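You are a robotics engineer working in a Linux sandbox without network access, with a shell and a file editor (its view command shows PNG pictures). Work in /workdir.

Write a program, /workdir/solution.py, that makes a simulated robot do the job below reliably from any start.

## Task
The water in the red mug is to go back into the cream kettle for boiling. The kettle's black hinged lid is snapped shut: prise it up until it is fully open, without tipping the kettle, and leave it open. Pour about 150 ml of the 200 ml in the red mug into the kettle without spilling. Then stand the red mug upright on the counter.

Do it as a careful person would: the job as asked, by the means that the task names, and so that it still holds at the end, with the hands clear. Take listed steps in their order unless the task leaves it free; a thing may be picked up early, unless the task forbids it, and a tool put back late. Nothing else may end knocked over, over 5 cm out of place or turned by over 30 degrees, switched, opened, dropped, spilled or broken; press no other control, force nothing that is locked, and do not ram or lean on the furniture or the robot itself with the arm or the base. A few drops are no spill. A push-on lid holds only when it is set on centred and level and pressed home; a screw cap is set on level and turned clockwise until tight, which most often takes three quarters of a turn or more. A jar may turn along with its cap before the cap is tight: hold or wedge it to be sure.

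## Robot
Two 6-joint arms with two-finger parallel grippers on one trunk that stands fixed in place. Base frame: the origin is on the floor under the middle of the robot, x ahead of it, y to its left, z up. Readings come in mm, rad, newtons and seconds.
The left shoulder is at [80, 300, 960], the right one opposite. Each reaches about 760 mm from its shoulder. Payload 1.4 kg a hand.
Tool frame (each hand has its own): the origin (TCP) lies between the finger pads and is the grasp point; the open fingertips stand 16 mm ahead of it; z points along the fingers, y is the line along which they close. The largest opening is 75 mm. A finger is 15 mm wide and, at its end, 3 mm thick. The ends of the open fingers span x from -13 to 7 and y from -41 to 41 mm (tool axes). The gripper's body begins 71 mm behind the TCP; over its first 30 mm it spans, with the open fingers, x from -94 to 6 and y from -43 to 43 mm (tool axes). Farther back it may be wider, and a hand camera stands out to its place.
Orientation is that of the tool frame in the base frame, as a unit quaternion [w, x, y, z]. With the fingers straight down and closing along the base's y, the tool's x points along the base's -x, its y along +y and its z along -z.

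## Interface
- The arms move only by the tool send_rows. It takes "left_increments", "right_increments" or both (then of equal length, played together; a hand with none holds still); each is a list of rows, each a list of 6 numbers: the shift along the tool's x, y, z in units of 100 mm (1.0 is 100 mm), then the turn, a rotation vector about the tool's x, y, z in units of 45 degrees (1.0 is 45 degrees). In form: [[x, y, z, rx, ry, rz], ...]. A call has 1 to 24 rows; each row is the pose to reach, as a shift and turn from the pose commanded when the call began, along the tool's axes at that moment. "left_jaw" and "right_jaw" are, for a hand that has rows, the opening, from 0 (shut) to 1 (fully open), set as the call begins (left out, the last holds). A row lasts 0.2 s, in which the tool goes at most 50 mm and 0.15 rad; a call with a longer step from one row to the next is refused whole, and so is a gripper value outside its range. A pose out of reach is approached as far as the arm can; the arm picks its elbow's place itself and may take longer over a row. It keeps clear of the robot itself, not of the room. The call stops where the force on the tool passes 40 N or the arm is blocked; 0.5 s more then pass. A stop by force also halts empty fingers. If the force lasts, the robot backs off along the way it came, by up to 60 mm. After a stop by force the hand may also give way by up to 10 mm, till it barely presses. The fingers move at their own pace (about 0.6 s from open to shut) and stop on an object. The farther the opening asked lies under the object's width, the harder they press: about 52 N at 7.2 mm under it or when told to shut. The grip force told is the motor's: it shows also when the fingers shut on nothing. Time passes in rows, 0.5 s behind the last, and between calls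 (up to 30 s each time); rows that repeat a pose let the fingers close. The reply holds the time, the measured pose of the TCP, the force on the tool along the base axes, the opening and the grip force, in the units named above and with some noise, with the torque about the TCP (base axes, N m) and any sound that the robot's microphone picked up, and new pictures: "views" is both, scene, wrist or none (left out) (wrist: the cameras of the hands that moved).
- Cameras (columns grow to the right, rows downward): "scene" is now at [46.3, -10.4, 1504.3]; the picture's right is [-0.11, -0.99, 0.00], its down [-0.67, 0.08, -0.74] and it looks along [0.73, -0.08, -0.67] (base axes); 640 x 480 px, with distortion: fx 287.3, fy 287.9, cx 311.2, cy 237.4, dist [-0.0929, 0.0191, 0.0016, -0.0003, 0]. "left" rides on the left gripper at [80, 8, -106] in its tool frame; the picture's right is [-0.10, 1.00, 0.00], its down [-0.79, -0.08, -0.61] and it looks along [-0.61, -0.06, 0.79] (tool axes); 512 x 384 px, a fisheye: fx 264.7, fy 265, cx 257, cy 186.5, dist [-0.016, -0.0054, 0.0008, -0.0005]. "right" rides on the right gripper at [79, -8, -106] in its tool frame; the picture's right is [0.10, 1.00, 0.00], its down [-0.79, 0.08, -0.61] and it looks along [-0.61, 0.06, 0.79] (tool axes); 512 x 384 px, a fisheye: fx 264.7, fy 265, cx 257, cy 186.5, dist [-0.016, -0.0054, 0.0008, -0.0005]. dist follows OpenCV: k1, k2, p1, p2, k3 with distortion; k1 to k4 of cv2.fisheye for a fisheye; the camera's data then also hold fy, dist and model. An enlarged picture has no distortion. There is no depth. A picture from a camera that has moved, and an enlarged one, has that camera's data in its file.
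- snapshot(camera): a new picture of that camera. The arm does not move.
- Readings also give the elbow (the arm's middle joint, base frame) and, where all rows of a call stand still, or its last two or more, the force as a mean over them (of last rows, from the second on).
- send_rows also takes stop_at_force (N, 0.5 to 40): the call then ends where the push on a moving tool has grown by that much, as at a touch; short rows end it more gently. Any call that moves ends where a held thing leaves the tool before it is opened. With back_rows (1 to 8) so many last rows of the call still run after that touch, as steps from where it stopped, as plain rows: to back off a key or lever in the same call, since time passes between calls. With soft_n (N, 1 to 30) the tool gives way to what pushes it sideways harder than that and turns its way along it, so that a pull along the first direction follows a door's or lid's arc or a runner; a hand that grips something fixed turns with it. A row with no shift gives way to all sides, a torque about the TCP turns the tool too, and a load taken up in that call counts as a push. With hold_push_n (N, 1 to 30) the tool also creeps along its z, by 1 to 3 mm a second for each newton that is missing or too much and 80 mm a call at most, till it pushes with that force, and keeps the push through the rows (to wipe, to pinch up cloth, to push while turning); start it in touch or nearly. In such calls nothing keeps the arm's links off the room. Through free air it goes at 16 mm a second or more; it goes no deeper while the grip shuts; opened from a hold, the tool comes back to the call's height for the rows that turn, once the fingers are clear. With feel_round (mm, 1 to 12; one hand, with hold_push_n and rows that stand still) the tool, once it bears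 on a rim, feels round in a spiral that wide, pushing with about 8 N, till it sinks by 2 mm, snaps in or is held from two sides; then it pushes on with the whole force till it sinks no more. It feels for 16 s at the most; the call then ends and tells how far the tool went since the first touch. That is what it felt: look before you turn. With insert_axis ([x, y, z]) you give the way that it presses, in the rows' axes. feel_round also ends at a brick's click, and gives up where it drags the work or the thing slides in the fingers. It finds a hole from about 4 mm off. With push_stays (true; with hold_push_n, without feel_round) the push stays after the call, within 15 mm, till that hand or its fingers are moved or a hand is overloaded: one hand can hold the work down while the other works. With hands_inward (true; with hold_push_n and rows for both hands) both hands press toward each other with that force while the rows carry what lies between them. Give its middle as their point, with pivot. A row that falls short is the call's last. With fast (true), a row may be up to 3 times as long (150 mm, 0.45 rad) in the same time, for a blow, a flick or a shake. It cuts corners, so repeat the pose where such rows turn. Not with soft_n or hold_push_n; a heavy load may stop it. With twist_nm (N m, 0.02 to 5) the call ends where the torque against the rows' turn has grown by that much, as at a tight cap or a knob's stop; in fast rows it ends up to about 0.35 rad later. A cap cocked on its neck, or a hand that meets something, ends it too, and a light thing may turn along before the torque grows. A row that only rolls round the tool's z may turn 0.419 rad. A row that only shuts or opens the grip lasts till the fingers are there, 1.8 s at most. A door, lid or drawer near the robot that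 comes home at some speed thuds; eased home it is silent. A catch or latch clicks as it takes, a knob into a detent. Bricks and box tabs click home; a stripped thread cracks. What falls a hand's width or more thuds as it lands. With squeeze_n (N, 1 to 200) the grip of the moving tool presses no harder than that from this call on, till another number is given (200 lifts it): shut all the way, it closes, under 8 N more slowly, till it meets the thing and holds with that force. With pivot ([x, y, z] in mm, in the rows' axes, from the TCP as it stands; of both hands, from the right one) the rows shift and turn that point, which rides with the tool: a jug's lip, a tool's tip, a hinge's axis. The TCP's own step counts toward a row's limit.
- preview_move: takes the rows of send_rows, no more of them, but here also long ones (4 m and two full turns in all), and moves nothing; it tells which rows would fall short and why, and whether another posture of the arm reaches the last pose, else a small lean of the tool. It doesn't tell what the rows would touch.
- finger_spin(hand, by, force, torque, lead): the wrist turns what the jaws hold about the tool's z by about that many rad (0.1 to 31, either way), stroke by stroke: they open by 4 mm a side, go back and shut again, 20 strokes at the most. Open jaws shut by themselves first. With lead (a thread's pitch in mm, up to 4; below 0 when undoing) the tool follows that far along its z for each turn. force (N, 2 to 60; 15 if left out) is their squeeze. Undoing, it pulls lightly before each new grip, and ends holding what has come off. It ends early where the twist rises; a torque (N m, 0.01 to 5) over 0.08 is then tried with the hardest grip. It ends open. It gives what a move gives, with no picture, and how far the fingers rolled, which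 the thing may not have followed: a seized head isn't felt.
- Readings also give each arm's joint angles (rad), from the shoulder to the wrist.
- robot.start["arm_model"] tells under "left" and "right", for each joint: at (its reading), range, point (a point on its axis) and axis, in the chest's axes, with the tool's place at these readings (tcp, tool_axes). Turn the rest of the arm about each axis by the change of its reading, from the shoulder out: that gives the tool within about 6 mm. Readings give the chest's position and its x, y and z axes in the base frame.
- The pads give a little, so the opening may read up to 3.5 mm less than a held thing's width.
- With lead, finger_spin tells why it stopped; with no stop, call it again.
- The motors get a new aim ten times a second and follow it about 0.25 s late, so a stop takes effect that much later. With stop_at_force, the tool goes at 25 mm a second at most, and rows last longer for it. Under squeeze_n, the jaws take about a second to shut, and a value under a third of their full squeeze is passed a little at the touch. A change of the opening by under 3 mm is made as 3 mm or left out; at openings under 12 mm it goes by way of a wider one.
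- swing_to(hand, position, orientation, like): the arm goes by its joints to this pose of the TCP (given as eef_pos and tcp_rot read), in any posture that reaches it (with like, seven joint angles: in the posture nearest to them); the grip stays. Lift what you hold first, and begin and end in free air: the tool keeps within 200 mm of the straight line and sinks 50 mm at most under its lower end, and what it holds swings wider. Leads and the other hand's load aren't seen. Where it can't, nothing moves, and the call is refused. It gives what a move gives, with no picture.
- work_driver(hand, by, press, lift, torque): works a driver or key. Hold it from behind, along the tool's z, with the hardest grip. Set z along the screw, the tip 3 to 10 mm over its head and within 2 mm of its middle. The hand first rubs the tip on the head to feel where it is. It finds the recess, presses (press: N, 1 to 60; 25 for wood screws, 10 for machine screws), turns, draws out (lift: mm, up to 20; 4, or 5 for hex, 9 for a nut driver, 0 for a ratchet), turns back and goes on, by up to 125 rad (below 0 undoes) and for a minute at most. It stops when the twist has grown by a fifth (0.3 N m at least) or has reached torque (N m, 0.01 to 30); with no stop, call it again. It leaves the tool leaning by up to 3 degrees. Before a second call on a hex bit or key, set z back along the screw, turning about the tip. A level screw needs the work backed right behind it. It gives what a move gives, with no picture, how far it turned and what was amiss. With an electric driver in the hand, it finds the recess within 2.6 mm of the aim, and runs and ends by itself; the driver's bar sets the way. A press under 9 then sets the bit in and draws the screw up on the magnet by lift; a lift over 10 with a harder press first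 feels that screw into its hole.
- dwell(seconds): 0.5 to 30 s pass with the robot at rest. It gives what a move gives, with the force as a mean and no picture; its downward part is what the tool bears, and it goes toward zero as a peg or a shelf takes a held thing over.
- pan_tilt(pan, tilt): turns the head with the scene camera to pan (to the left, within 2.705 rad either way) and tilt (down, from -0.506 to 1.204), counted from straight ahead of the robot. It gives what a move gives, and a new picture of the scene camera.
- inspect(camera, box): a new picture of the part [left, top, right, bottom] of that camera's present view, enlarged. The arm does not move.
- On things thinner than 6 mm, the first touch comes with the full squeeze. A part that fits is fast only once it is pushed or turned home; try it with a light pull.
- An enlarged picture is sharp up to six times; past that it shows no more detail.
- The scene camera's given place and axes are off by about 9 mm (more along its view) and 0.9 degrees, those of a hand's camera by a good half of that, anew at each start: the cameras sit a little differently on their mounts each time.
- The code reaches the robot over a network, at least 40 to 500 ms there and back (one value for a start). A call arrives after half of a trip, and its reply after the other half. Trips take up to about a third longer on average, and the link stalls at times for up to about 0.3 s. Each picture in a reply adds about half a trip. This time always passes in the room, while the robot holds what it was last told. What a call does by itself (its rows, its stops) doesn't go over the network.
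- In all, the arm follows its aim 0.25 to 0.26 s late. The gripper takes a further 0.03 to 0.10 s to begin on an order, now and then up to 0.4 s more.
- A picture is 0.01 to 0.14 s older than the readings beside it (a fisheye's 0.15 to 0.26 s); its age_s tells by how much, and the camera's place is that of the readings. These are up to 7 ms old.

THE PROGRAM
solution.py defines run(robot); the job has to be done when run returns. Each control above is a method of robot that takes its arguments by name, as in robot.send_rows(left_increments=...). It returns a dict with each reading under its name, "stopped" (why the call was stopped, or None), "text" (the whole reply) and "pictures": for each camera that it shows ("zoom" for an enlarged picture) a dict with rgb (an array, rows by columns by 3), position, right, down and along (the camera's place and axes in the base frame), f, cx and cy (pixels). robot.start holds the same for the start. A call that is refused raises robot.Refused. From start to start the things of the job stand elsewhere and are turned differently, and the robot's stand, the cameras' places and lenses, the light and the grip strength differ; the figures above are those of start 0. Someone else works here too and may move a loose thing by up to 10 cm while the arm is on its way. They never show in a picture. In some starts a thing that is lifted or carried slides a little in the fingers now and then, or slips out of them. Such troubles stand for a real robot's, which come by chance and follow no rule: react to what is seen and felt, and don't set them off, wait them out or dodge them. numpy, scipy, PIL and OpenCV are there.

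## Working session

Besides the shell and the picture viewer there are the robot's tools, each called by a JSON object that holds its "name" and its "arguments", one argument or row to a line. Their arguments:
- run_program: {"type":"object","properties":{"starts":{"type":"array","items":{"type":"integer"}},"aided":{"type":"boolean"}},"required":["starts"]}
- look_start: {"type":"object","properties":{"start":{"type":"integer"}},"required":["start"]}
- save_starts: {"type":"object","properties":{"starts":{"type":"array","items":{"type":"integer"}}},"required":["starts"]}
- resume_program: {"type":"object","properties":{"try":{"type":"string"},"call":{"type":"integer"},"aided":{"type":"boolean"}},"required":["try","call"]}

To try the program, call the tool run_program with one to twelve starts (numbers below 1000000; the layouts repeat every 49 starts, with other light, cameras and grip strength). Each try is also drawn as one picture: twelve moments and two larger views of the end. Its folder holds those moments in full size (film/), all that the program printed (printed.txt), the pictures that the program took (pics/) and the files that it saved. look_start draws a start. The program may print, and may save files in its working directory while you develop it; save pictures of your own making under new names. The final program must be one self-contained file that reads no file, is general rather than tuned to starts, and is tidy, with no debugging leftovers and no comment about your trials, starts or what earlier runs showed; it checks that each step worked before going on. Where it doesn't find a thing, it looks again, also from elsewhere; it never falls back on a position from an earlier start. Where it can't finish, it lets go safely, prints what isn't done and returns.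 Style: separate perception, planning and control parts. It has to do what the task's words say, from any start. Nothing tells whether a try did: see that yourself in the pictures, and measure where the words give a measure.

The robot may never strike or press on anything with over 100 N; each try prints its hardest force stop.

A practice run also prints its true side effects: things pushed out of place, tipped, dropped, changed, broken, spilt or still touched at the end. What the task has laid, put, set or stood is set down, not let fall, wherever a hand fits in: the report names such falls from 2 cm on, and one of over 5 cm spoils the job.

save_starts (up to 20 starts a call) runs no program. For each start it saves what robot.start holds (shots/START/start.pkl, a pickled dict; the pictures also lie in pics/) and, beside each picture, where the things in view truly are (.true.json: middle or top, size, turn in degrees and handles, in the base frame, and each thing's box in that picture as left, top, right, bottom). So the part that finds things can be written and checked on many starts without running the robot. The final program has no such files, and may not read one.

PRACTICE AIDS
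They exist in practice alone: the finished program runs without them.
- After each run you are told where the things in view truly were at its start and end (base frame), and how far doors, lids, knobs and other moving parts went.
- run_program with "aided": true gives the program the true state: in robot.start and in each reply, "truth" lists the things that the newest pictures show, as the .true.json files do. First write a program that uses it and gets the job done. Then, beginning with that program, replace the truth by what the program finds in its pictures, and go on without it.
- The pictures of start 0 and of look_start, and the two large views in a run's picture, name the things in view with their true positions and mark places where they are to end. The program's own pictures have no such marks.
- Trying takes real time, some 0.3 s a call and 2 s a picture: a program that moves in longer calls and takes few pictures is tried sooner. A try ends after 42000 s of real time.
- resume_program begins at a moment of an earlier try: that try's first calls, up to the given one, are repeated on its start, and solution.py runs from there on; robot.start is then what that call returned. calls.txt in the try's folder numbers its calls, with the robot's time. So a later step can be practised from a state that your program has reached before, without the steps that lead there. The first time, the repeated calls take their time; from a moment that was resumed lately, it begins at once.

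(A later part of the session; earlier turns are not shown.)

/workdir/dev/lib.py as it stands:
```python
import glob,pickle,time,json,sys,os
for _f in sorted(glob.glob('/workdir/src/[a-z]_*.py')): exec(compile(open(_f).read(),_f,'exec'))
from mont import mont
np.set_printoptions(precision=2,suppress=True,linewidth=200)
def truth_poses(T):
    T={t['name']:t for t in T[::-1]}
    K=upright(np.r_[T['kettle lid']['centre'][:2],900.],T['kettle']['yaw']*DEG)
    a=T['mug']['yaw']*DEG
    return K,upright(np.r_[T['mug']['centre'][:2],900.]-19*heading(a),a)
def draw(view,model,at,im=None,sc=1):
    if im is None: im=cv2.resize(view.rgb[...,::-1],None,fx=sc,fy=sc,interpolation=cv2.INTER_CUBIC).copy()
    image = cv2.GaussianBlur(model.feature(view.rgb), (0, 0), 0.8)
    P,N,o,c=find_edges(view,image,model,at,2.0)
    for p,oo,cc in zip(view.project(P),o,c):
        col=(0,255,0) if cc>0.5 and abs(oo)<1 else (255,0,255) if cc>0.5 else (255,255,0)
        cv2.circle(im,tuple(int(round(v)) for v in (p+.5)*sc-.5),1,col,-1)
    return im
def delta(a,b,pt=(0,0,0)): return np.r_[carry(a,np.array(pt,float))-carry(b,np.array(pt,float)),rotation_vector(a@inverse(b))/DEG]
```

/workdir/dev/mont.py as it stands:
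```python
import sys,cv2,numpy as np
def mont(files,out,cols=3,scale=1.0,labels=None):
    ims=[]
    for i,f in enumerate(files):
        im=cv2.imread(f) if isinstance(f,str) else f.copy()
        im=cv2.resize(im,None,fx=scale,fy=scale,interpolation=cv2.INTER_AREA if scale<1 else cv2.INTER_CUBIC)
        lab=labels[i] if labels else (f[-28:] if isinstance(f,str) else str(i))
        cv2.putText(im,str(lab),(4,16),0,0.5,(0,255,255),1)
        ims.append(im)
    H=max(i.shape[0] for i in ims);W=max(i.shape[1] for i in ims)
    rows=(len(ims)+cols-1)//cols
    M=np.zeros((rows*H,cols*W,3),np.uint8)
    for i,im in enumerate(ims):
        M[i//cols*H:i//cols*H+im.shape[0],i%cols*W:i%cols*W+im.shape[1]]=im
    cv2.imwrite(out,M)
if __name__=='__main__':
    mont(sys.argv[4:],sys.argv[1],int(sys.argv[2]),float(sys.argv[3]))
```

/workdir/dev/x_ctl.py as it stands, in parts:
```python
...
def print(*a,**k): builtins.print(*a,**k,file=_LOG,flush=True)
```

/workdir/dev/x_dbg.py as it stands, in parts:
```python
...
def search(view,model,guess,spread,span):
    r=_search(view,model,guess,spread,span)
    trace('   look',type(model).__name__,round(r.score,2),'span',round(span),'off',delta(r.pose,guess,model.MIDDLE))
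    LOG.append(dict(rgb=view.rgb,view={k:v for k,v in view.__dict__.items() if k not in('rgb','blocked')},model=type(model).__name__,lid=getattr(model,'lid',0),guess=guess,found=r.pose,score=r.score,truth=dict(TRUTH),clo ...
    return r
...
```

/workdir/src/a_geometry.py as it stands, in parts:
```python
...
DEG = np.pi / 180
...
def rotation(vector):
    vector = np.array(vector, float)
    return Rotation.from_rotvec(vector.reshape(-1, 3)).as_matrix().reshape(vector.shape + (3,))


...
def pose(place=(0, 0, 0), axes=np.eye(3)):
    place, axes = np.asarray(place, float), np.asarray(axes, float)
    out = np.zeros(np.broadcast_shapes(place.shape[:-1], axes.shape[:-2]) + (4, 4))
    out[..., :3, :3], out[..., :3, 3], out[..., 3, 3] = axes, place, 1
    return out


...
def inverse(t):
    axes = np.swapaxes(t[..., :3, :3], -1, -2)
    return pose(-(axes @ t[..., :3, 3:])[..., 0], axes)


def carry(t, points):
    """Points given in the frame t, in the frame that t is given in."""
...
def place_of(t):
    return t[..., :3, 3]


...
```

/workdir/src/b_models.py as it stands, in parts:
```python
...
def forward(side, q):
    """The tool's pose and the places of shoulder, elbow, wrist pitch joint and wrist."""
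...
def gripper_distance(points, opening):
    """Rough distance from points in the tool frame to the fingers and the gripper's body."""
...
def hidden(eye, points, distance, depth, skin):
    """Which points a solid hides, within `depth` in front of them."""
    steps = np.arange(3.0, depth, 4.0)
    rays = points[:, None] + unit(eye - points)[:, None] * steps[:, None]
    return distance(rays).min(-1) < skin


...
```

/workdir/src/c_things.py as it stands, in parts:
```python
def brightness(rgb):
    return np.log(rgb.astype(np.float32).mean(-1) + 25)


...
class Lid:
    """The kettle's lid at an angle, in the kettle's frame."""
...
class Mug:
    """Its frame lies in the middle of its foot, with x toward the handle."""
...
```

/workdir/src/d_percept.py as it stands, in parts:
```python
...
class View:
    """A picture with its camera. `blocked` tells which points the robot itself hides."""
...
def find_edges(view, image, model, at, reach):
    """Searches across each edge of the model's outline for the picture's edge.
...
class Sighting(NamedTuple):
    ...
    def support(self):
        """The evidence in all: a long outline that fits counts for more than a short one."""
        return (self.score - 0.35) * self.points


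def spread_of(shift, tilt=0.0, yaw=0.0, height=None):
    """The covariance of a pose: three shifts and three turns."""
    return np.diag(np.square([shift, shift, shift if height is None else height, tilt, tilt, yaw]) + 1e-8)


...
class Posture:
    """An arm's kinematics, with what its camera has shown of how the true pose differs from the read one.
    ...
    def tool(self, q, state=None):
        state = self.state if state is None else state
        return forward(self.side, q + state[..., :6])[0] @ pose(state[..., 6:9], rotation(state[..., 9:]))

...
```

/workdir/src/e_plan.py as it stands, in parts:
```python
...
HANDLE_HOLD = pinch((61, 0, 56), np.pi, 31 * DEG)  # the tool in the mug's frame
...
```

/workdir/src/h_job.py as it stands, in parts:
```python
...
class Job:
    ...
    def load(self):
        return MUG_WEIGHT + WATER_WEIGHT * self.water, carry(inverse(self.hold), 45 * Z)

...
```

View /workdir/out/v1.png

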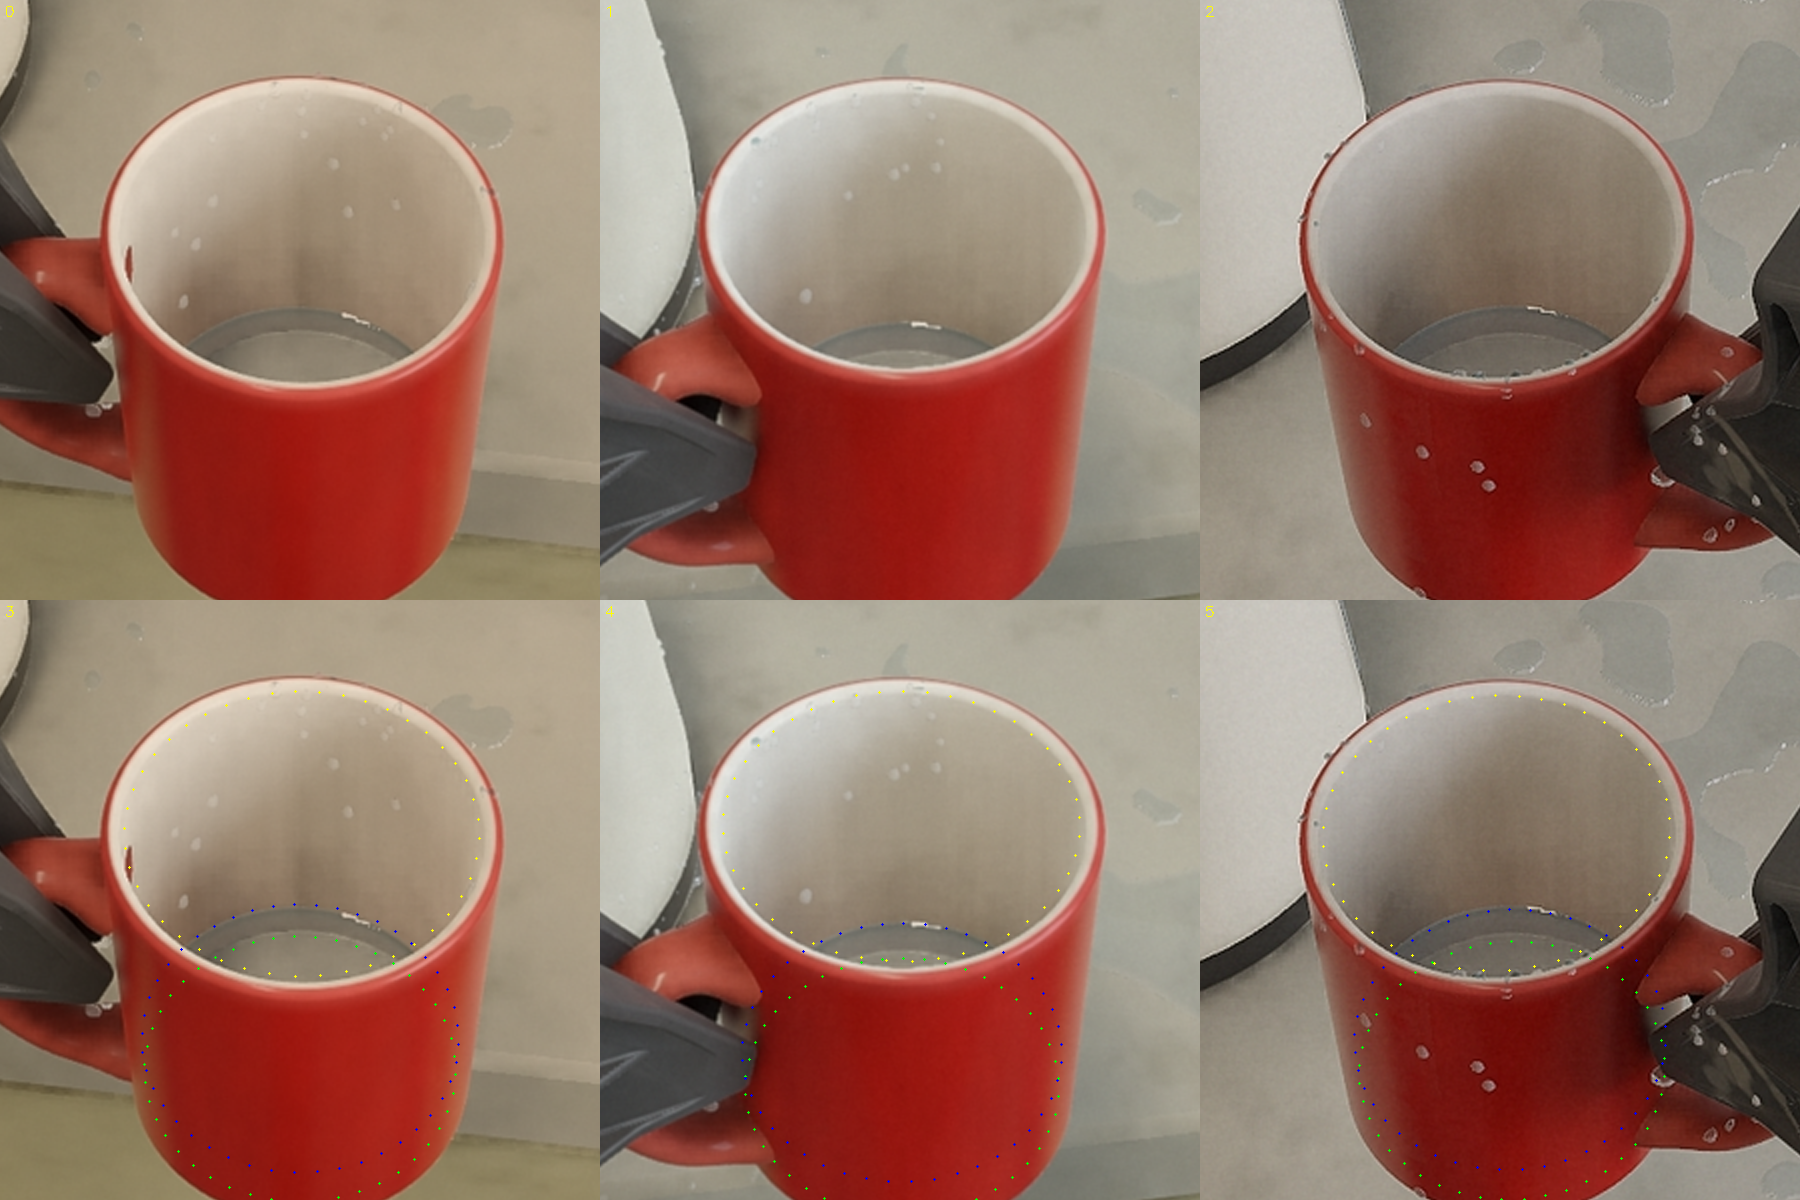

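```bash
cd /workdir; cat > dev/w3.py <<'EOF'
from lib import *
np.set_printoptions(precision=1)
S=pickle.load(open(sys.argv[1]+'/log.pkl','rb'))['sent']
for i,e in enumerate(S):
    if int(sys.argv[2])<=e.get('call',i)<=int(sys.argv[3]):
        T=lambda q: forward(e['side'],q)[0]
        P=Posture(e['side']); P.state=e['state']; t=P.tool(e['q'])
        print(e.get('call',i),e['side'][0],'tool',place_of(t),'pitch',round(np.arcsin(-t[2,2])/DEG,1),'read',place_of(T(e['q'])),'q-aim',delta(T(e['q']),T(e['aim']))[:3],'cmd-q',(e['cmd']-e['q'])/DEG,'W',round(e['load'][0],1),'F',np.array(e['F']),'M',np.round(np.array(e['M'])*100).astype(int))
EOF
dev/r w3 runs/020_start17 42 52; echo; dev/r w3 runs/020_start17 84 97;  grep -v "stops so far" runs/020_start36/trace.txt | tail -22 | cut -c1-200;  grep -v "stops so far" runs/020_start12/trace.txt | tail -52 | cut -c1-200
```

```text
42 l tool [459.6 -57.2 967.5] pitch 30.6 read [474.  -80.3 970.9] q-aim [-3.1  2.5  9.4] cmd-q [ 0.1  0.7 -0.  -0.9  0.1  0.1] W 0.0 F [-3.1  3.3  0. ] M [6 5 3]
43 l tool [462.  -58.6 957.7] pitch 30.9 read [476.4 -81.7 960.9] q-aim [-0.7  1.1 -0.6] cmd-q [ 0.   0.6 -0.6 -0.4  0.   0.2] W 0.0 F [-2.6  3.  -0.1] M [9 7 3]
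44 l tool [462.2 -59.4 958.4] pitch 30.9 read [476.6 -82.5 961.6] q-aim [-0.5  0.3  0.1] cmd-q [ 0.1  0.8 -0.9 -0.1  0.   0.3] W 0.0 F [-3.3  3.6 -1.4] M [5 2 3]
45 l tool [463.2 -60.6 960.4] pitch 30.9 read [477.5 -83.7 963.6] q-aim [ 0.4 -0.9  2.1] cmd-q [ 0.1  0.6 -0.1 -0.7  0.   0.3] W 0.0 F [-4.2  4.3 -0.2] M [-16 -15   2]
46 l tool [463.2 -60.6 960.5] pitch 30.9 read [477.5 -83.7 963.7] q-aim [ 0.4 -0.9  2.2] cmd-q [ 0.1  0.6 -0.  -0.7  0.   0.3] W 0.0 F [-3.9  3.7  0.5] M [-14 -13   4]
47 l tool [462.1 -60.3 962.1] pitch 31.5 read [477.7 -84.1 964.5] q-aim [ 0.6 -1.3  3. ] cmd-q [ 0.1 -0.2 -0.4 -2.8  0.4  0.4] W 1.6 F [-3.2  4.1 -1. ] M [-9  3  0]
48 l tool [462.9 -59.3 962.7] pitch 31.3 read [478.5 -83.1 965.2] q-aim [ 1.4 -0.3  3.7] cmd-q [-0.1 -0.7 -1.3 -4.5  1.   0.2] W 3.3 F [-0.3 -2.  -1.4] M [18 20  5]
49 l tool [467.  -62.4 967.5] pitch 29.9 read [482.5 -86.3 970.7] q-aim [ 5.4 -3.5  9.2] cmd-q [-0.1 -1.5 -1.5 -5.1  1.5  0.1] W 4.9 F [-5.2  3.7 -5.2] M [ 2 20  1]
50 l tool [ 466.4  -61.9 1018.9] pitch 31.7 read [ 481.4  -85.2 1021.3] q-aim [  4.9  -3.  -10.4] cmd-q [-0.1 -2.9 -2.5 -4.8  1.5  0. ] W 4.9 F [-5.   6.4 -9.9] M [-10  10   1]
51 l tool [ 466.2  -62.1 1019.4] pitch 31.7 read [ 481.2  -85.4 1021.8] q-aim [ 4.7 -3.2 -9.9] cmd-q [-0.1 -2.9 -2.3 -5.   1.4  0.2] W 4.9 F [-0.9  1.  -8.2] M [-6 18  0]
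52 l tool [ 495.1   30.3 1124.8] pitch 23.0 read [ 514.1   15.2 1130.4] q-aim [ 3.1 -3.   0.5] cmd-q [ 0.1 -1.5 -2.4 -4.4  2.3 -0.4] W 4.9 F [-5.   4.6 -9.6] M [-6 19 -7]

84 l tool [ 350.6  100.1 1035.1] pitch 22.2 read [ 357.1   75.3 1038.2] q-aim [-2.3  1.2  2. ] cmd-q [ 0.2 -0.7 -0.8 -3.1 -3.   0.3] W 3.5 F [-3.6  0.2 -4.5] M [21  4  7]
85 l tool [ 465.5  -58.1 1017.3] pitch 21.5 read [ 480.7  -81.7 1024.5] q-aim [0.5 2.8 7.4] cmd-q [-0.2 -0.8 -1.6 -4.3  1.3  0.1] W 3.5 F [-4.1  5.8 -5.9] M [ 1 10 -4]
86 l tool [ 465.6  -58.2 1017.4] pitch 21.3 read [ 480.8  -81.8 1024.6] q-aim [0.6 2.7 7.5] cmd-q [-0.2 -0.8 -1.9 -4.   1.4 -0. ] W 3.5 F [-4.5  4.5 -4.3] M [  3   8 -11]
87 l tool [468.1 -59.6 994.2] pitch -7.9 read [ 479.5  -81.6 1011.1] q-aim [ 1.2  2.4 13.5] cmd-q [-0.3 -0.6 -0.5 -6.3  0.1  0.5] W 3.5 F [ 0.6  1.2 -0.4] M [12 23 -3]
88 l tool [466.9 -60.3 982.1] pitch -7.0 read [478.5 -82.7 998.5] q-aim [0.2 1.3 0.9] cmd-q [-0.3 -0.8 -0.8 -5.7  0.2  0.2] W 3.5 F [ 1.7 -0.7 -2.5] M [-5 13 -3]
89 l tool [467.2 -61.8 963.1] pitch -6.9 read [478.8 -84.2 979.2] q-aim [ 0.5 -0.2  2. ] cmd-q [-0.2 -0.8 -0.3 -6.3 -0.   0.2] W 3.5 F [ 0.   0.6 -0.5] M [13 23 -2]
90 l tool [465.9 -60.5 954.6] pitch -5.9 read [477.8 -83.1 970.2] q-aim [-0.5  0.9 -7. ] cmd-q [-0.1 -1.  -0.2 -4.8 -0.3  0.1] W 2.3 F [-1.3  1.4 -0.3] M [ 3 17 -3]
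91 l tool [463.9 -57.4 941.9] pitch -3.8 read [476.3 -80.5 956.6] q-aim [ -2.    3.5 -20.6] cmd-q [-0.2 -0.8 -0.5 -4.6  0.   0.2] W 1.2 F [-1.8  1.9 -0.6] M [-2 15  2]
92 l tool [463.  -55.5 933.5] pitch -2.2 read [475.7 -79.  947.6] q-aim [ -2.6   5.  -29.6] cmd-q [-0.2 -0.7 -0.3 -4.2  0.1  0. ] W 0.0 F [ 1.2 -1.4 -0.5] M [14 22  6]
93 l tool [463.2 -55.6 933.1] pitch -2.4 read [475.9 -79.  947.3] q-aim [ -2.4   5.  -25.8] cmd-q [-0.2 -0.2 -0.2 -4.5  0.1  0. ] W 0.0 F [ 0.2 -1.2  0. ] M [13 21  5]
94 l tool [463.1 -55.3 932.7] pitch -2.2 read [475.8 -78.7 946.8] q-aim [-0.1  0.3 -0.5] cmd-q [ 0.   0.1  0.  -0.4 -0.1  0.1] W 0.0 F [-1.4  1.  -0.7] M [-3  1 -5]
95 l tool [463.5 -54.9 932.6] pitch -2.3 read [476.2 -78.3 946.7] q-aim [ 0.3  0.7 -0.6] cmd-q [-0.   0.   0.  -0.3 -0.2  0.1] W 0.0 F [-0.7 -0.3 -0.9] M [ 0 -1  2]
96 l tool [365.9 -26.1 944.9] pitch -1.8 read [378.6 -49.1 959.1] q-aim [ 1.8 -1.5 -5.5] cmd-q [-0.2 -0.9  0.5 -0.3  0.4  0.2] W 0.0 F [ 3.  -3.8 -2.4] M [ 6  5 -5]
97 l tool [ 194.1  483.8 1032.5] pitch 77.6 read [ 214.6  494.4 1020.4] q-aim [2.2 2.3 1.6] cmd-q [ 0.3 -0.1  0.5  0.3 -0.4 -0. ] W 0.0 F [2.1 1.1 2.6] M [ 4  8 -5]
   tilt 65.6->70.6 from est 65.1 true 65 off [-0.2 -1.1  2.8]
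   look Mug 0.9 span 24 off [-0.7  0.3 -0.1  0.   0.1  0.2]
   hold [-2.4  1.   3.2  0.4  8.3  0.8] w 12.9 tilt 70.4 lag [1.  1.1 0.2 0.1 0.3 0.6] true 70
   look Kettle 0.84 span 12 off [-0.9  1.4  0.5 -0.1 -0.3  1.1]
   tilt 70.6->72.6 from est 70.2 true 70 off [-0.2  0.4 -1.3]
   tilt 70.6->0.0 from est 72.5 true 73 off [0.1 0.5 3.7]
247 > show_water
   look Mug 0.9 span 24 off [-2.   2.2 -0.2 -0.6  2.   2.4]
   hold [-1.8  1.5  1.7  1.8  9.9 -1.5] w 12.7 tilt 0.4 lag [ 2.8  0.4 10.9  1.  -1.9 -0.3] true 1
   look Mug 0.89 span 50 off [-3.4 -2.2 -6.8 -1.8  0.8  0.6]
257 < show_water 46.181412007769964  K[515.  58.] y19.0 t0 lid 81.9 M[341.0, -56.0, 1022.0] y-127.0 t1
257 > stand_mug
   look Mug 0.92 span 24 off [ 0.8  0.6  0.  -0.   0.1 -0.5]
276 < stand_mug left [-1.5 -1.4 55.7 -0.8 -8.4  0.1]  K[515.  58.] y19.0 t0 lid 81.9 M[550.0, -201.0, 1039.0] y-126.0 t35
276 < pour_mug   K[515.  58.] y19.0 t0 lid 81.9 M[550.0, -201.0, 1039.0] y-126.0 t35
291 > survey
   standing Kettle 0.0 0.67 53
   standing Kettle 1.4 0.75 83
   lid_angle 82.0 [80. 73. 35. 25.] 0.73  K[515.  58.] y19.0 t0 lid 81.9 M[526.0, -212.0, 947.0] y-127.0 t0
   standing Mug 0 0.89 79
292 < survey K[516.  58.] 18 lid 82 M[ 547. -198.] -127 water 53  K[515.  58.] y19.0 t0 lid 81.9 M[526.0, -212.0, 947.0] y-127.0 t0
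real 1842 calls 165
210 > pour_mug
210 > take mug 48.0
   look Mug 0.89 span 54 off [ 18.7 -11.6  -7.4   1.8   5.1  -0.3]
   look Mug 0.76 span 17 off [-8.2  8.5 -2.5 -1.2 -0.3  0.9]
   look Mug 0.78 span 12 off [-3.1 -0.9  2.4 -0.5 -0.8 -0.4]
   look Mug 0.73 span 12 off [-2.3  4.1 -0.6 -0.6 -0.6  0.2]
260 < take left width 12.9  K[499.  82.] y54.0 t0 lid 81.9 M[404.0, -218.0, 949.0] y136.0 t2
   look Mug 0.8 span 12 off [ 3.3 -3.9  1.  -0.3 -1.1  1.1]
   look Mug 0.79 span 24 off [-3.5  3.3 -7.6  5.3  5.1 -0.4]
   hold [ 0.4 -1.1  0.2  1.1  6.1 -0.8] w 12.7 tilt 6.4 lag [ 1.1 -2.6  0.9 -0.8 -0.3 -0.1] true 11
   tilt 0.0->0.0 from est 1.0 true 3 off [ 0.6 -5.   5.8] left [20. 90. 15.]
   look Mug 0.83 span 24 off [-0.6  0.3 -0.2 -0.3 -0.1 -0.2]
   hold [-0.3 -0.8  0.6  0.7  6.  -0.6] w 12.7 tilt 1.2 lag [ 0.  -4.2  4.4 -0.5 -0.8 -0.7] true 3
   look Kettle 0.61 span 50 off [ 5.7  3.2  0.8 -2.9 -1.6  1.3]
   tilt 0.0->25.0 from est 0.3 true 2 off [ 0.  -0.5 -0.8]
   look Mug 0.8 span 24 off [ 0.2  0.1 -3.4  2.3  2.8 -0.2]
   hold [-0.2 -0.4  0.4  2.3  9.  -1.8] w 12.7 tilt 23.1 lag [-1.9  0.8  0.6  0.4 -0.6  0.2] true 25
   look Kettle 0.69 span 26 off [-1.9 -7.9 -3.4  0.9 -0.8  1.9]
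   tilt 25.0->38.0 from est 25.0 true 26 off [-0.6 -0.8 -2.4]
   look Mug 0.74 span 24 off [ 2.5 -1.9 -0.3  0.4  0.4 -0.9]
   hold [ 2.6 -0.9  0.3  2.6  9.9 -1.4] w 12.7 tilt 36.9 lag [ 1.6 -5.5 -7.6  1.2  1.  -0.6] true 38
   look Kettle 0.73 span 15 off [-1.3 -1.3  1.8  0.2 -0.1  0.8]
   tilt 38.0->56.0 from est 38.0 true 39 off [-1.3 -1.6 -0.9]
   look Mug 0.76 span 24 off [-1.5  1.1 -0.5  0.3  0.4 -0. ]
   hold [ 0.9 -0.4 -0.4  2.8 10.2 -1.8] w 12.6 tilt 55.2 lag [-2.4 -1.4 -3.   0.6  0.  -0.4] true 57
   look Kettle 0.59 span 15 off [-1.3 -0.   2.   0.4 -0.1  2.8]
   tilt 56.0->65.8 from est 56.0 true 57 off [-0.2  0.9  0.2]
   look Mug 0.77 span 24 off [-1.4  0.9  0.1 -0.3 -0.1  0.6]
   hold [-0.5 -0.3 -0.3  2.5  9.6 -1.9] w 12.6 tilt 65.9 lag [ 2.7 -2.7  0.3  0.2 -0.   0.2] true 67
   look Kettle 0.66 span 12 off [-0.6  0.2  0.4  0.3  0.1  0.9]
   tilt 65.8->70.8 from est 66.2 true 67 off [ 0.6 -1.1  0.6]
   look Mug 0.79 span 24 off [-0.1  0.4 -0.1  0.  -0.1  0.4]
   hold [-0.7 -0.1 -0.3  2.6  9.2 -1.8] w 12.6 tilt 70.6 lag [ 1.3 -2.7  0.4  0.3  0.1  0.1] true 71
   look Kettle 0.71 span 12 off [-1.6  0.2  0.7  0.  -0.  -1.1]
   tilt 70.8->72.8 from est 70.6 true 71 off [ 5.7 -2.7 -0.8]
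   tilt 70.8->0.0 from est 73.1 true 74 off [0.4 0.4 3.5]
342 > show_water
   look Mug 0.74 span 24 off [  3.2 -10.7  -8.5   5.1   3.4   0.8]
   hold [10.4 -2.5  0.8  1.6 15.2 -3. ] w 12.5 tilt 6.3 lag [-2.7  2.3  3.2 -0.5  1.   1. ] true 8
   look Mug 0.87 span 50 off [-2.6  0.9 10.4  1.   1.   0.1]
352 < show_water 38.48451000647496  K[499.  82.] y54.0 t0 lid 81.9 M[344.0, -23.0, 1027.0] y112.0 t3
352 > stand_mug
   look Mug 0.79 span 24 off [-12.9   8.8  -0.4   0.1   1.6  -4.5]
372 < stand_mug left [ -0.2   3.2 -13.5   2.3   0.9  -0. ]  K[499.  82.] y54.0 t0 lid 81.9 M[402.0, -208.0, 949.0] y138.0 t22
372 < pour_mug   K[499.  82.] y54.0 t0 lid 81.9 M[402.0, -208.0, 949.0] y138.0 t22
390 > survey
   standing Kettle 0.0 0.64 61
   standing Kettle 1.4 0.71 86
   lid_angle 82.0 [86. 75. 41. 36.] 0.71  K[499.  82.] y54.0 t0 lid 81.9 M[424.0, -233.0, 947.0] y134.0 t0
   standing Mug 0 0.77 61
391 < survey K[503.  87.] 55 lid 82 M[ 449. -243.] 135 water 52  K[499.  82.] y54.0 t0 lid 81.9 M[424.0, -233.0, 947.0] y134.0 t0
real 2664 calls 174
```

```bash
cd /workdir; grep -v "stops so far" runs/020_start12/trace.txt | head -48 | cut -c1-220; dev/r v4 runs/020_start12 100 200 1.0
```

```text
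8 > survey
   standing Kettle 0.0 0.81 94
   standing Kettle 1.4 0.56 50
   standing Mug 0 0.9 78
10 < survey K[495.  77.] 56 lid 0 M[ 423. -216.] 94 water 202  K[493.  74.] y55.0 t0 lid -0.0 M[409.0, -200.0, 947.0] y93.0 t0
10 > open_lid
   look Kettle 0.74 span 60 off [-0.1  8.1 18.2  4.1 -1.2 -2.1]
   look Kettle 0.72 span 17 off [ 0.3 -3.3  1.  -0.   0.2 -0.3]
   look Kettle 0.65 span 12 off [-1.9  1.5 -0.4 -0.2 -0.1 -0.1]
   lid_angle 12.0 [ 5.  5. 27. 18. -1.  1.] 0.65  K[499.  82.] y54.0 t0 lid 11.3 M[409.0, -200.0, 947.0] y93.0 t0
56 < open_lid right -20 1  K[499.  82.] y54.0 t0 lid 81.9 M[409.0, -200.0, 947.0] y93.0 t0
64 > survey
   standing Kettle 0.0 0.65 61
   standing Kettle 1.4 0.71 87
   lid_angle 82.0 [81. 72. 37. 36.] 0.69  K[499.  82.] y54.0 t0 lid 81.9 M[409.0, -200.0, 947.0] y93.0 t0
   standing Mug 0 0.91 79
65 < survey K[500.  86.] 56 lid 82 M[ 423. -216.] 94 water 202  K[499.  82.] y54.0 t0 lid 81.9 M[409.0, -200.0, 947.0] y93.0 t0
65 > slide_mug
65 > take mug 26.0
   look Mug 0.85 span 60 off [-7.   7.9 -4.2  0.4 -1.5 -1.4]
   look Mug 0.84 span 16 off [-1.8 -1.7  1.7 -0.   0.3  0.4]
98 < take right width 6.6  K[499.  82.] y54.0 t0 lid 81.9 M[410.0, -199.0, 948.0] y91.0 t2
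103 < slide_mug right goal [ 423. -216.] 114 pitch 60 left [ 3.8  1.  -0.1  0.1 -1.1  0. ]  K[499.  82.] y54.0 t0 lid 81.9 M[410.0, -202.0, 948.0] y111.0 t1
114 > survey
   standing Kettle 0.0 0.64 59
   standing Kettle 1.4 0.72 90
   lid_angle 82.0 [84. 71. 37. 37.] 0.7  K[499.  82.] y54.0 t0 lid 81.9 M[412.0, -202.0, 947.0] y108.0 t0
   standing Mug 0 0.85 69
115 < survey K[500.  86.] 56 lid 82 M[ 429. -217.] 109 water 202  K[499.  82.] y54.0 t0 lid 81.9 M[412.0, -202.0, 947.0] y108.0 t0
115 > pour_mug
115 > take mug 48.0
   look Mug 0.87 span 60 off [-10.2  -1.7 -31.4   9.8   9.1  -0.3]
   look Mug 0.78 span 18 off [-8.6 14.3  0.2 -0.6 -0.6 -0.6]
   look Mug 0.83 span 12 off [ 2.9  4.2  2.5 -1.7  0.1  1.5]
   look Mug 0.74 span 12 off [-5.1  5.2  0.6 -0.4 -0.8 -0.6]
   look Mug 0.79 span 12 off [ 0.4 -0.8  0.6 -0.9 -0.4 -0.1]
167 < take left width 13.1  K[499.  82.] y54.0 t0 lid 81.9 M[412.0, -204.0, 948.0] y107.0 t1
   look Mug 0.78 span 12 off [ 0.6 -3.5  0.1 -1.1 -0.2 -0.1]
   look Mug 0.3 span 24 off [-1.7  4.  -0.5  3.   0.1 -0.6]
177 > stand_mug
   look Mug 0.25 span 24 off [ 3.6  5.9 -4.5 -3.6  9.3  1.9]
193 ! stand_mug Trouble('the left arm was stopped: stopped in row 1 (left hand): the arm was blocked; the commanded pose is now the measured one')  K[499.  82.] y54.0 t0 lid 81.9 M[417.0, -212.0, 962.0] y108.0 t21
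193 ! pour_mug Trouble('the left arm was stopped: stopped in row 1 (left hand): the arm was blocked; the commanded pose is now the measured one')  K[499.  82.] y54.0 t0 lid 81.9 M[417.0, -212.0, 962.0] y108.0 t21
208 > survey
   standing Kettle 0.0 0.61 55
   standing Kettle 1.4 0.73 91
   lid_angle 82.0 [82. 72. 37. 37.] 0.69  K[499.  82.] y54.0 t0 lid 81.9 M[401.0, -214.0, 947.0] y135.0 t0
   standing Mug 0 0.79 63
10
```

View /workdir/out/v1.png

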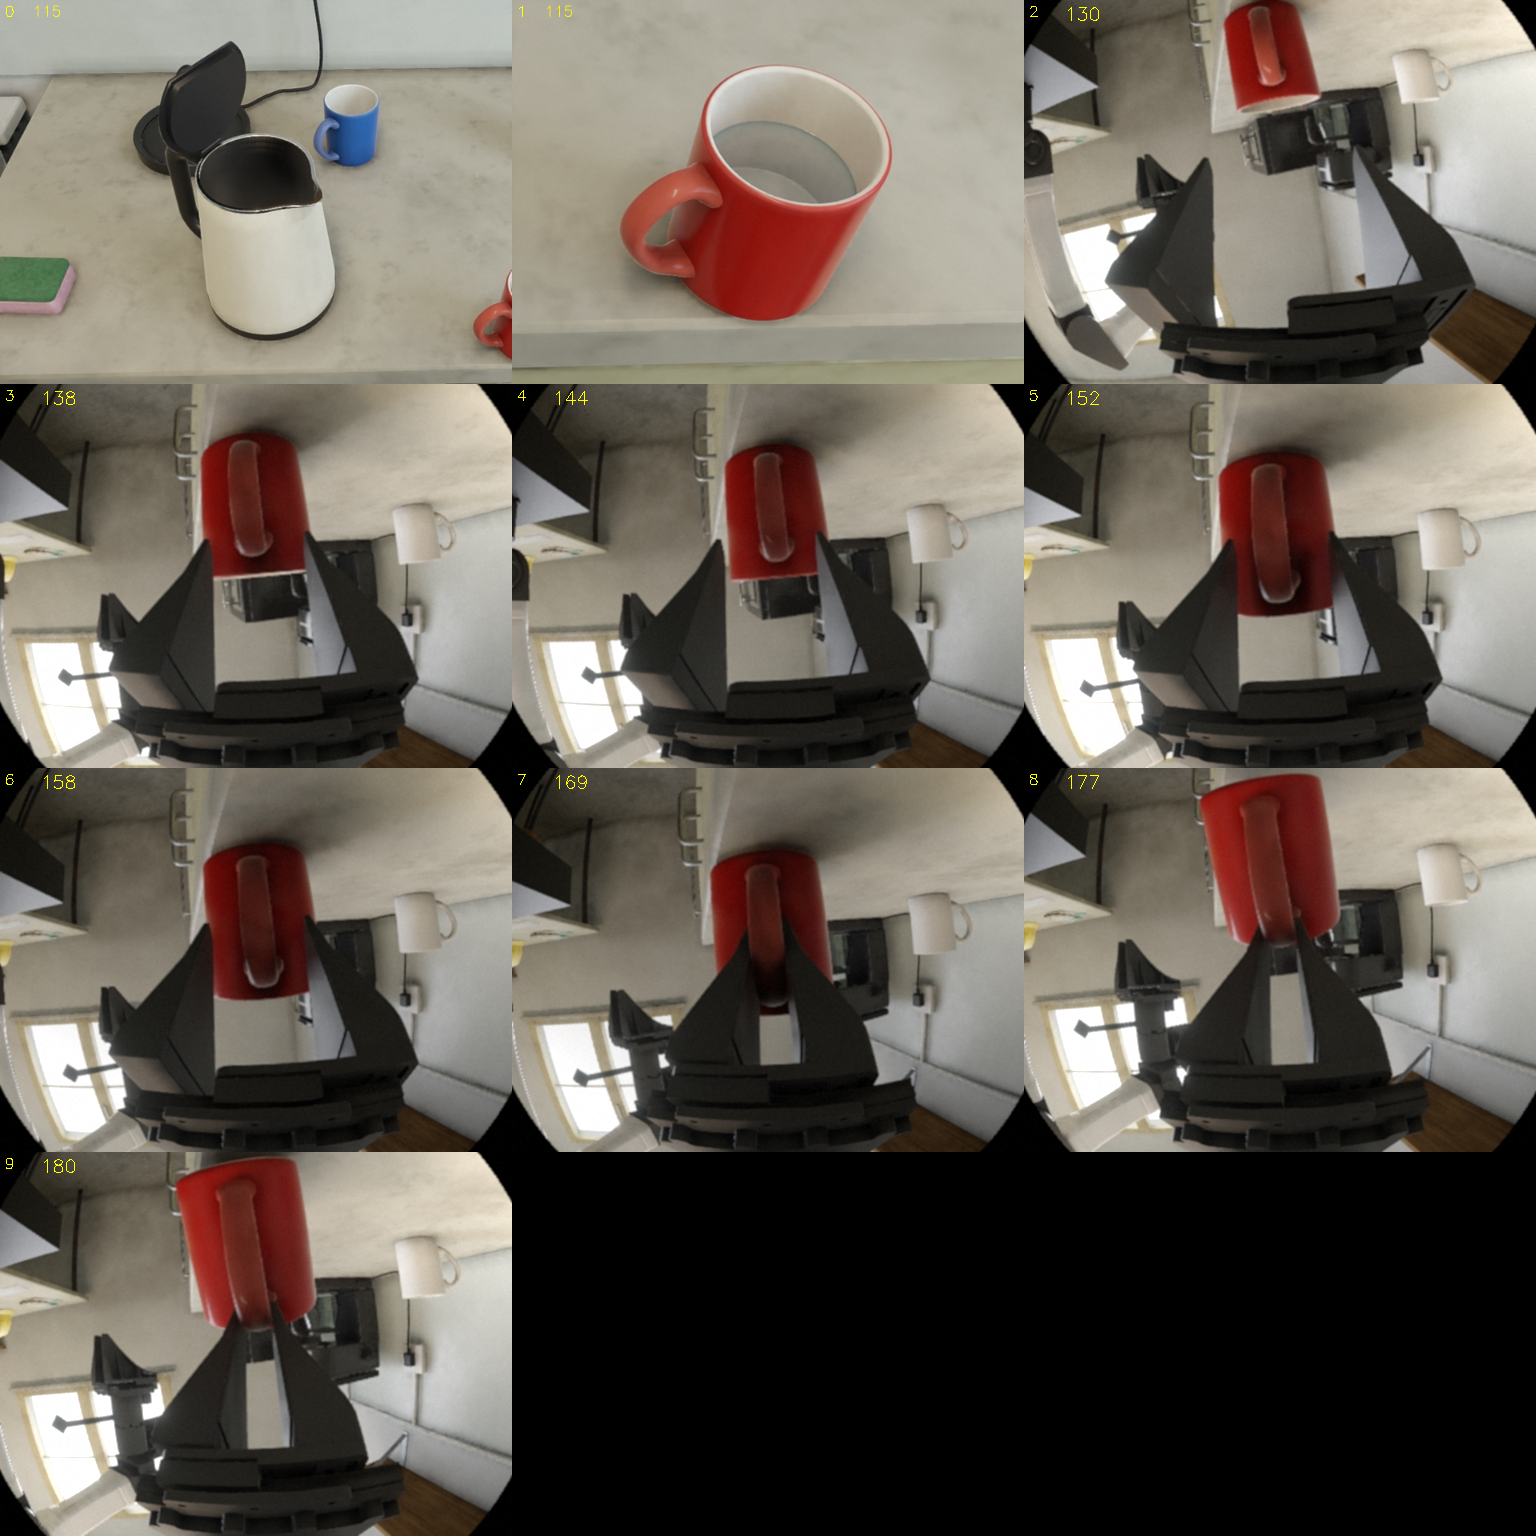

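```bash
cd /workdir; cat > dev/w5.py <<'EOF'
from lib import *
np.set_printoptions(precision=1)
def mkview(e,blocked=None):
    v=View.__new__(View); v.__dict__.update(e['view']); v.rgb=e['rgb']; v.blocked=blocked; return v
D=pickle.load(open('runs/020_start12/log.pkl','rb')); L=D['looks']
ims=[]
for e in L:
    if 'tag' not in e and e['model']=='Mug' and (176<e['clock']<181 or 344<e['clock']<362) and e['view']['fisheye']:
        tool=e['guess']@HANDLE_HOLD
        v=mkview(e,lambda eye,p: hidden(carry(inverse(tool),eye),carry(inverse(tool),p),lambda x: gripper_distance(x,13),400,3))
        best=None
        for droop in range(0,61,15):
            for up in (0,20):
                t=time.time(); h=pose(up*Z)@HANDLE_HOLD@pose(axes=rotation(-droop*DEG*Y))
                s=search(v,Mug(),tool@inverse(h),spread_of(10,0.15,0.15),24)
                hh=inverse(s.pose)@tool
                print(e['clock'],droop,up,round(s.score,2),round(s.support()),delta(hh,HANDLE_HOLD),round(time.time()-t,2))
                if best is None or s.support()>best.support(): best=s
        ims.append(draw(v,Mug(),best.pose,sc=2))
mont(ims,'out/v1.png',2,0.8)
EOF
dev/r w5
cat > dev/w6.py <<'EOF'
from lib import *
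np.set_printoptions(precision=1)
def mkview(e,blocked=None):
    v=View.__new__(View); v.__dict__.update(e['view']); v.rgb=e['rgb']; v.blocked=blocked; return v
class Raised(Lid):
    def outline(s,eye):
        p,n,k=Lid.outline(s,eye); m=p[:,2]>225; return p[m],n[m],k[m]
for r in sorted(glob.glob('runs/02*')):
    try: L=pickle.load(open(r+'/log.pkl','rb'))['looks']
    except Exception: continue
    for a,b in zip(L,L[1:]):
        if a.get('tag')=='standing' and b.get('tag')=='standing' and a['model']==b['model']=='Kettle' and a['lid']==0 and b['lid']>0:
            v=mkview(b); im=cv2.GaussianBlur(brightness(v.rgb),(0,0),0.8); out=[]
            for e in (a,b):
                P,N,o,c=find_edges(v,im,Raised(Lid.FULLY_OPEN),e['found'],4.0); out+=[len(P),round(float(np.mean(c*(abs(o)<2.5))),2)]
            print(r,a['clock'],a['truth'].get('kettle lid',{}).get('now'),round(a['score'],2),round(b['score'],2),out)
EOF
dev/r w6
```

```text
176.6 0 0 0.25 -7 [-5.   2.7  1.4 -8.9  2.1 -2.4] 0.19
176.6 0 20 0.83 50 [ 2.7  2.3 27.4 -4.3 23.7 -0.1] 0.21
176.6 15 0 0.84 50 [ 2.7  2.2 27.  -4.3 24.2 -0.1] 0.21
176.6 15 20 0.84 50 [ 2.7  2.3 27.1 -4.3 24.1 -0.2] 0.22
176.6 30 0 0.84 50 [ 3.   2.1 26.7 -4.1 24.7 -0.2] 0.21
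176.6 30 20 0.84 50 [ 2.9  2.2 26.6 -4.1 24.7 -0.2] 0.22
176.6 45 0 0.67 29 [12.3  0.3 10.1 -2.7 39.7 -0.3] 0.22
176.6 45 20 0.68 30 [12.2  0.3 10.  -2.7 39.8 -0.3] 0.22
176.6 60 0 0.66 28 [ 7.4  0.7  9.7 -1.2 40.3 -0.1] 0.22
176.6 60 20 0.65 27 [ 7.3  0.7  9.7 -1.1 40.3 -0.1] 0.22
180.1 0 0 0.26 -6 [-3.3  0.9 -4.3 -7.   5.4 -3. ] 0.21
180.1 0 20 0.84 50 [ 2.6  2.2 26.9 -4.1 24.4 -0.2] 0.21
180.1 15 0 0.84 50 [ 2.7  2.1 26.6 -4.  24.8 -0.2] 0.21
180.1 15 20 0.84 49 [ 2.7  2.1 26.6 -4.  24.8 -0.2] 0.2
180.1 30 0 0.84 49 [ 2.9  2.  26.5 -4.  25.  -0.2] 0.2
180.1 30 20 0.84 50 [ 3.   2.  26.3 -3.9 25.2 -0.2] 0.21
180.1 45 0 0.85 50 [ 2.9  2.  26.1 -3.9 25.5 -0.2] 0.21
180.1 45 20 0.68 31 [13.   0.2 10.2 -3.1 39.7 -0.2] 0.22
180.1 60 0 0.67 29 [12.3  0.3 10.1 -3.  39.8 -0.3] 0.21
180.1 60 20 0.7 32 [12.5  0.2 10.1 -3.1 39.8 -0.2] 0.21
347.8 0 0 0.73 29 [11.2 -2.4  0.9 -1.   6.1 -0.9] 0.2
347.8 0 20 0.8 32 [11.9 -3.4 -8.  -0.4 13.9 -1.2] 0.21
347.8 15 0 0.8 32 [11.7 -3.4 -8.3 -0.3 14.  -1.3] 0.2
347.8 15 20 0.79 32 [11.9 -3.4 -8.2 -0.4 14.  -1.3] 0.2
347.8 30 0 0.8 31 [11.9  0.5 -8.6 -0.7 14.2  1.8] 0.2
347.8 30 20 0.36 1 [10.8  1.6 10.8 -2.9 21.5  2.7] 0.21
347.8 45 0 0.34 -1 [14.2  0.8  2.1 -1.1 33.9  3. ] 0.2
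347.8 45 20 0.4 4 [13.3 -1.3 20.3  3.5 35.7  2.8] 0.2
347.8 60 0 0.44 6 [15.3 -1.5 15.1  3.7 44.1  3. ] 0.2
347.8 60 20 0.23 -8 [ 6.6 -1.7 26.6  1.5 54.8  5.2] 0.2
358.0 0 0 0.7 30 [-16.3   1.6  -0.6  -1.    0.9   4.6] 0.19
358.0 0 20 0.7 30 [-16.4   1.7  -0.6  -1.1   1.    4.5] 0.21
358.0 15 0 0.75 30 [12.2  1.7 -5.8  0.5  7.6  0.8] 0.21
358.0 15 20 0.73 29 [12.2 -3.4 -5.6  0.7  7.5 -3.1] 0.21
358.0 30 0 0.68 27 [-13.8   1.   -6.3  -0.5   8.8   4.1] 0.2
358.0 30 20 0.31 -3 [ 6.7  3.3 16.7 -2.1 27.1  3.5] 0.21
358.0 45 0 0.33 -2 [ 9.1  4.2  4.5 -3.6 34.8  3.5] 0.2
358.0 45 20 0.38 2 [ 1.6  1.1 21.1  3.  40.1  5.7] 0.21
358.0 60 0 0.38 2 [ 4.5  1.1  3.5  3.7 54.   3.3] 0.2
358.0 60 20 0.28 -5 [ 8.7  0.5 19.5  3.8 56.8  2.6] 0.21
runs/020_start12 9.7 -0.0 0.81 0.56 [42, 0.09, 43, 0.07]
runs/020_start12 65.2 81.9 0.65 0.71 [43, 0.23, 43, 0.71]
runs/020_start12 115.4 81.9 0.64 0.72 [43, 0.22, 43, 0.71]
runs/020_start12 209.5 81.9 0.61 0.73 [43, 0.22, 43, 0.71]
runs/020_start12 391.2 81.9 0.64 0.71 [42, 0.21, 42, 0.63]
runs/020_start17 7.9 -0.0 0.89 0.59 [49, 0.04, 49, 0.05]
runs/020_start17 59.6 82.0 0.81 0.76 [50, 0.5, 50, 0.62]
runs/020_start17 200.4 81.9 0.81 0.76 [50, 0.54, 49, 0.63]
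runs/020_start36 5.7 -0.0 0.88 0.52 [43, 0.02, 42, 0.05]
runs/020_start36 57.0 81.9 0.66 0.73 [42, 0.13, 43, 0.34]
runs/020_start36 108.9 81.9 0.67 0.74 [42, 0.12, 42, 0.38]
runs/020_start36 149.6 81.9 0.66 0.74 [42, 0.13, 42, 0.37]
runs/020_start36 292.4 81.9 0.67 0.75 [43, 0.19, 42, 0.5]
```

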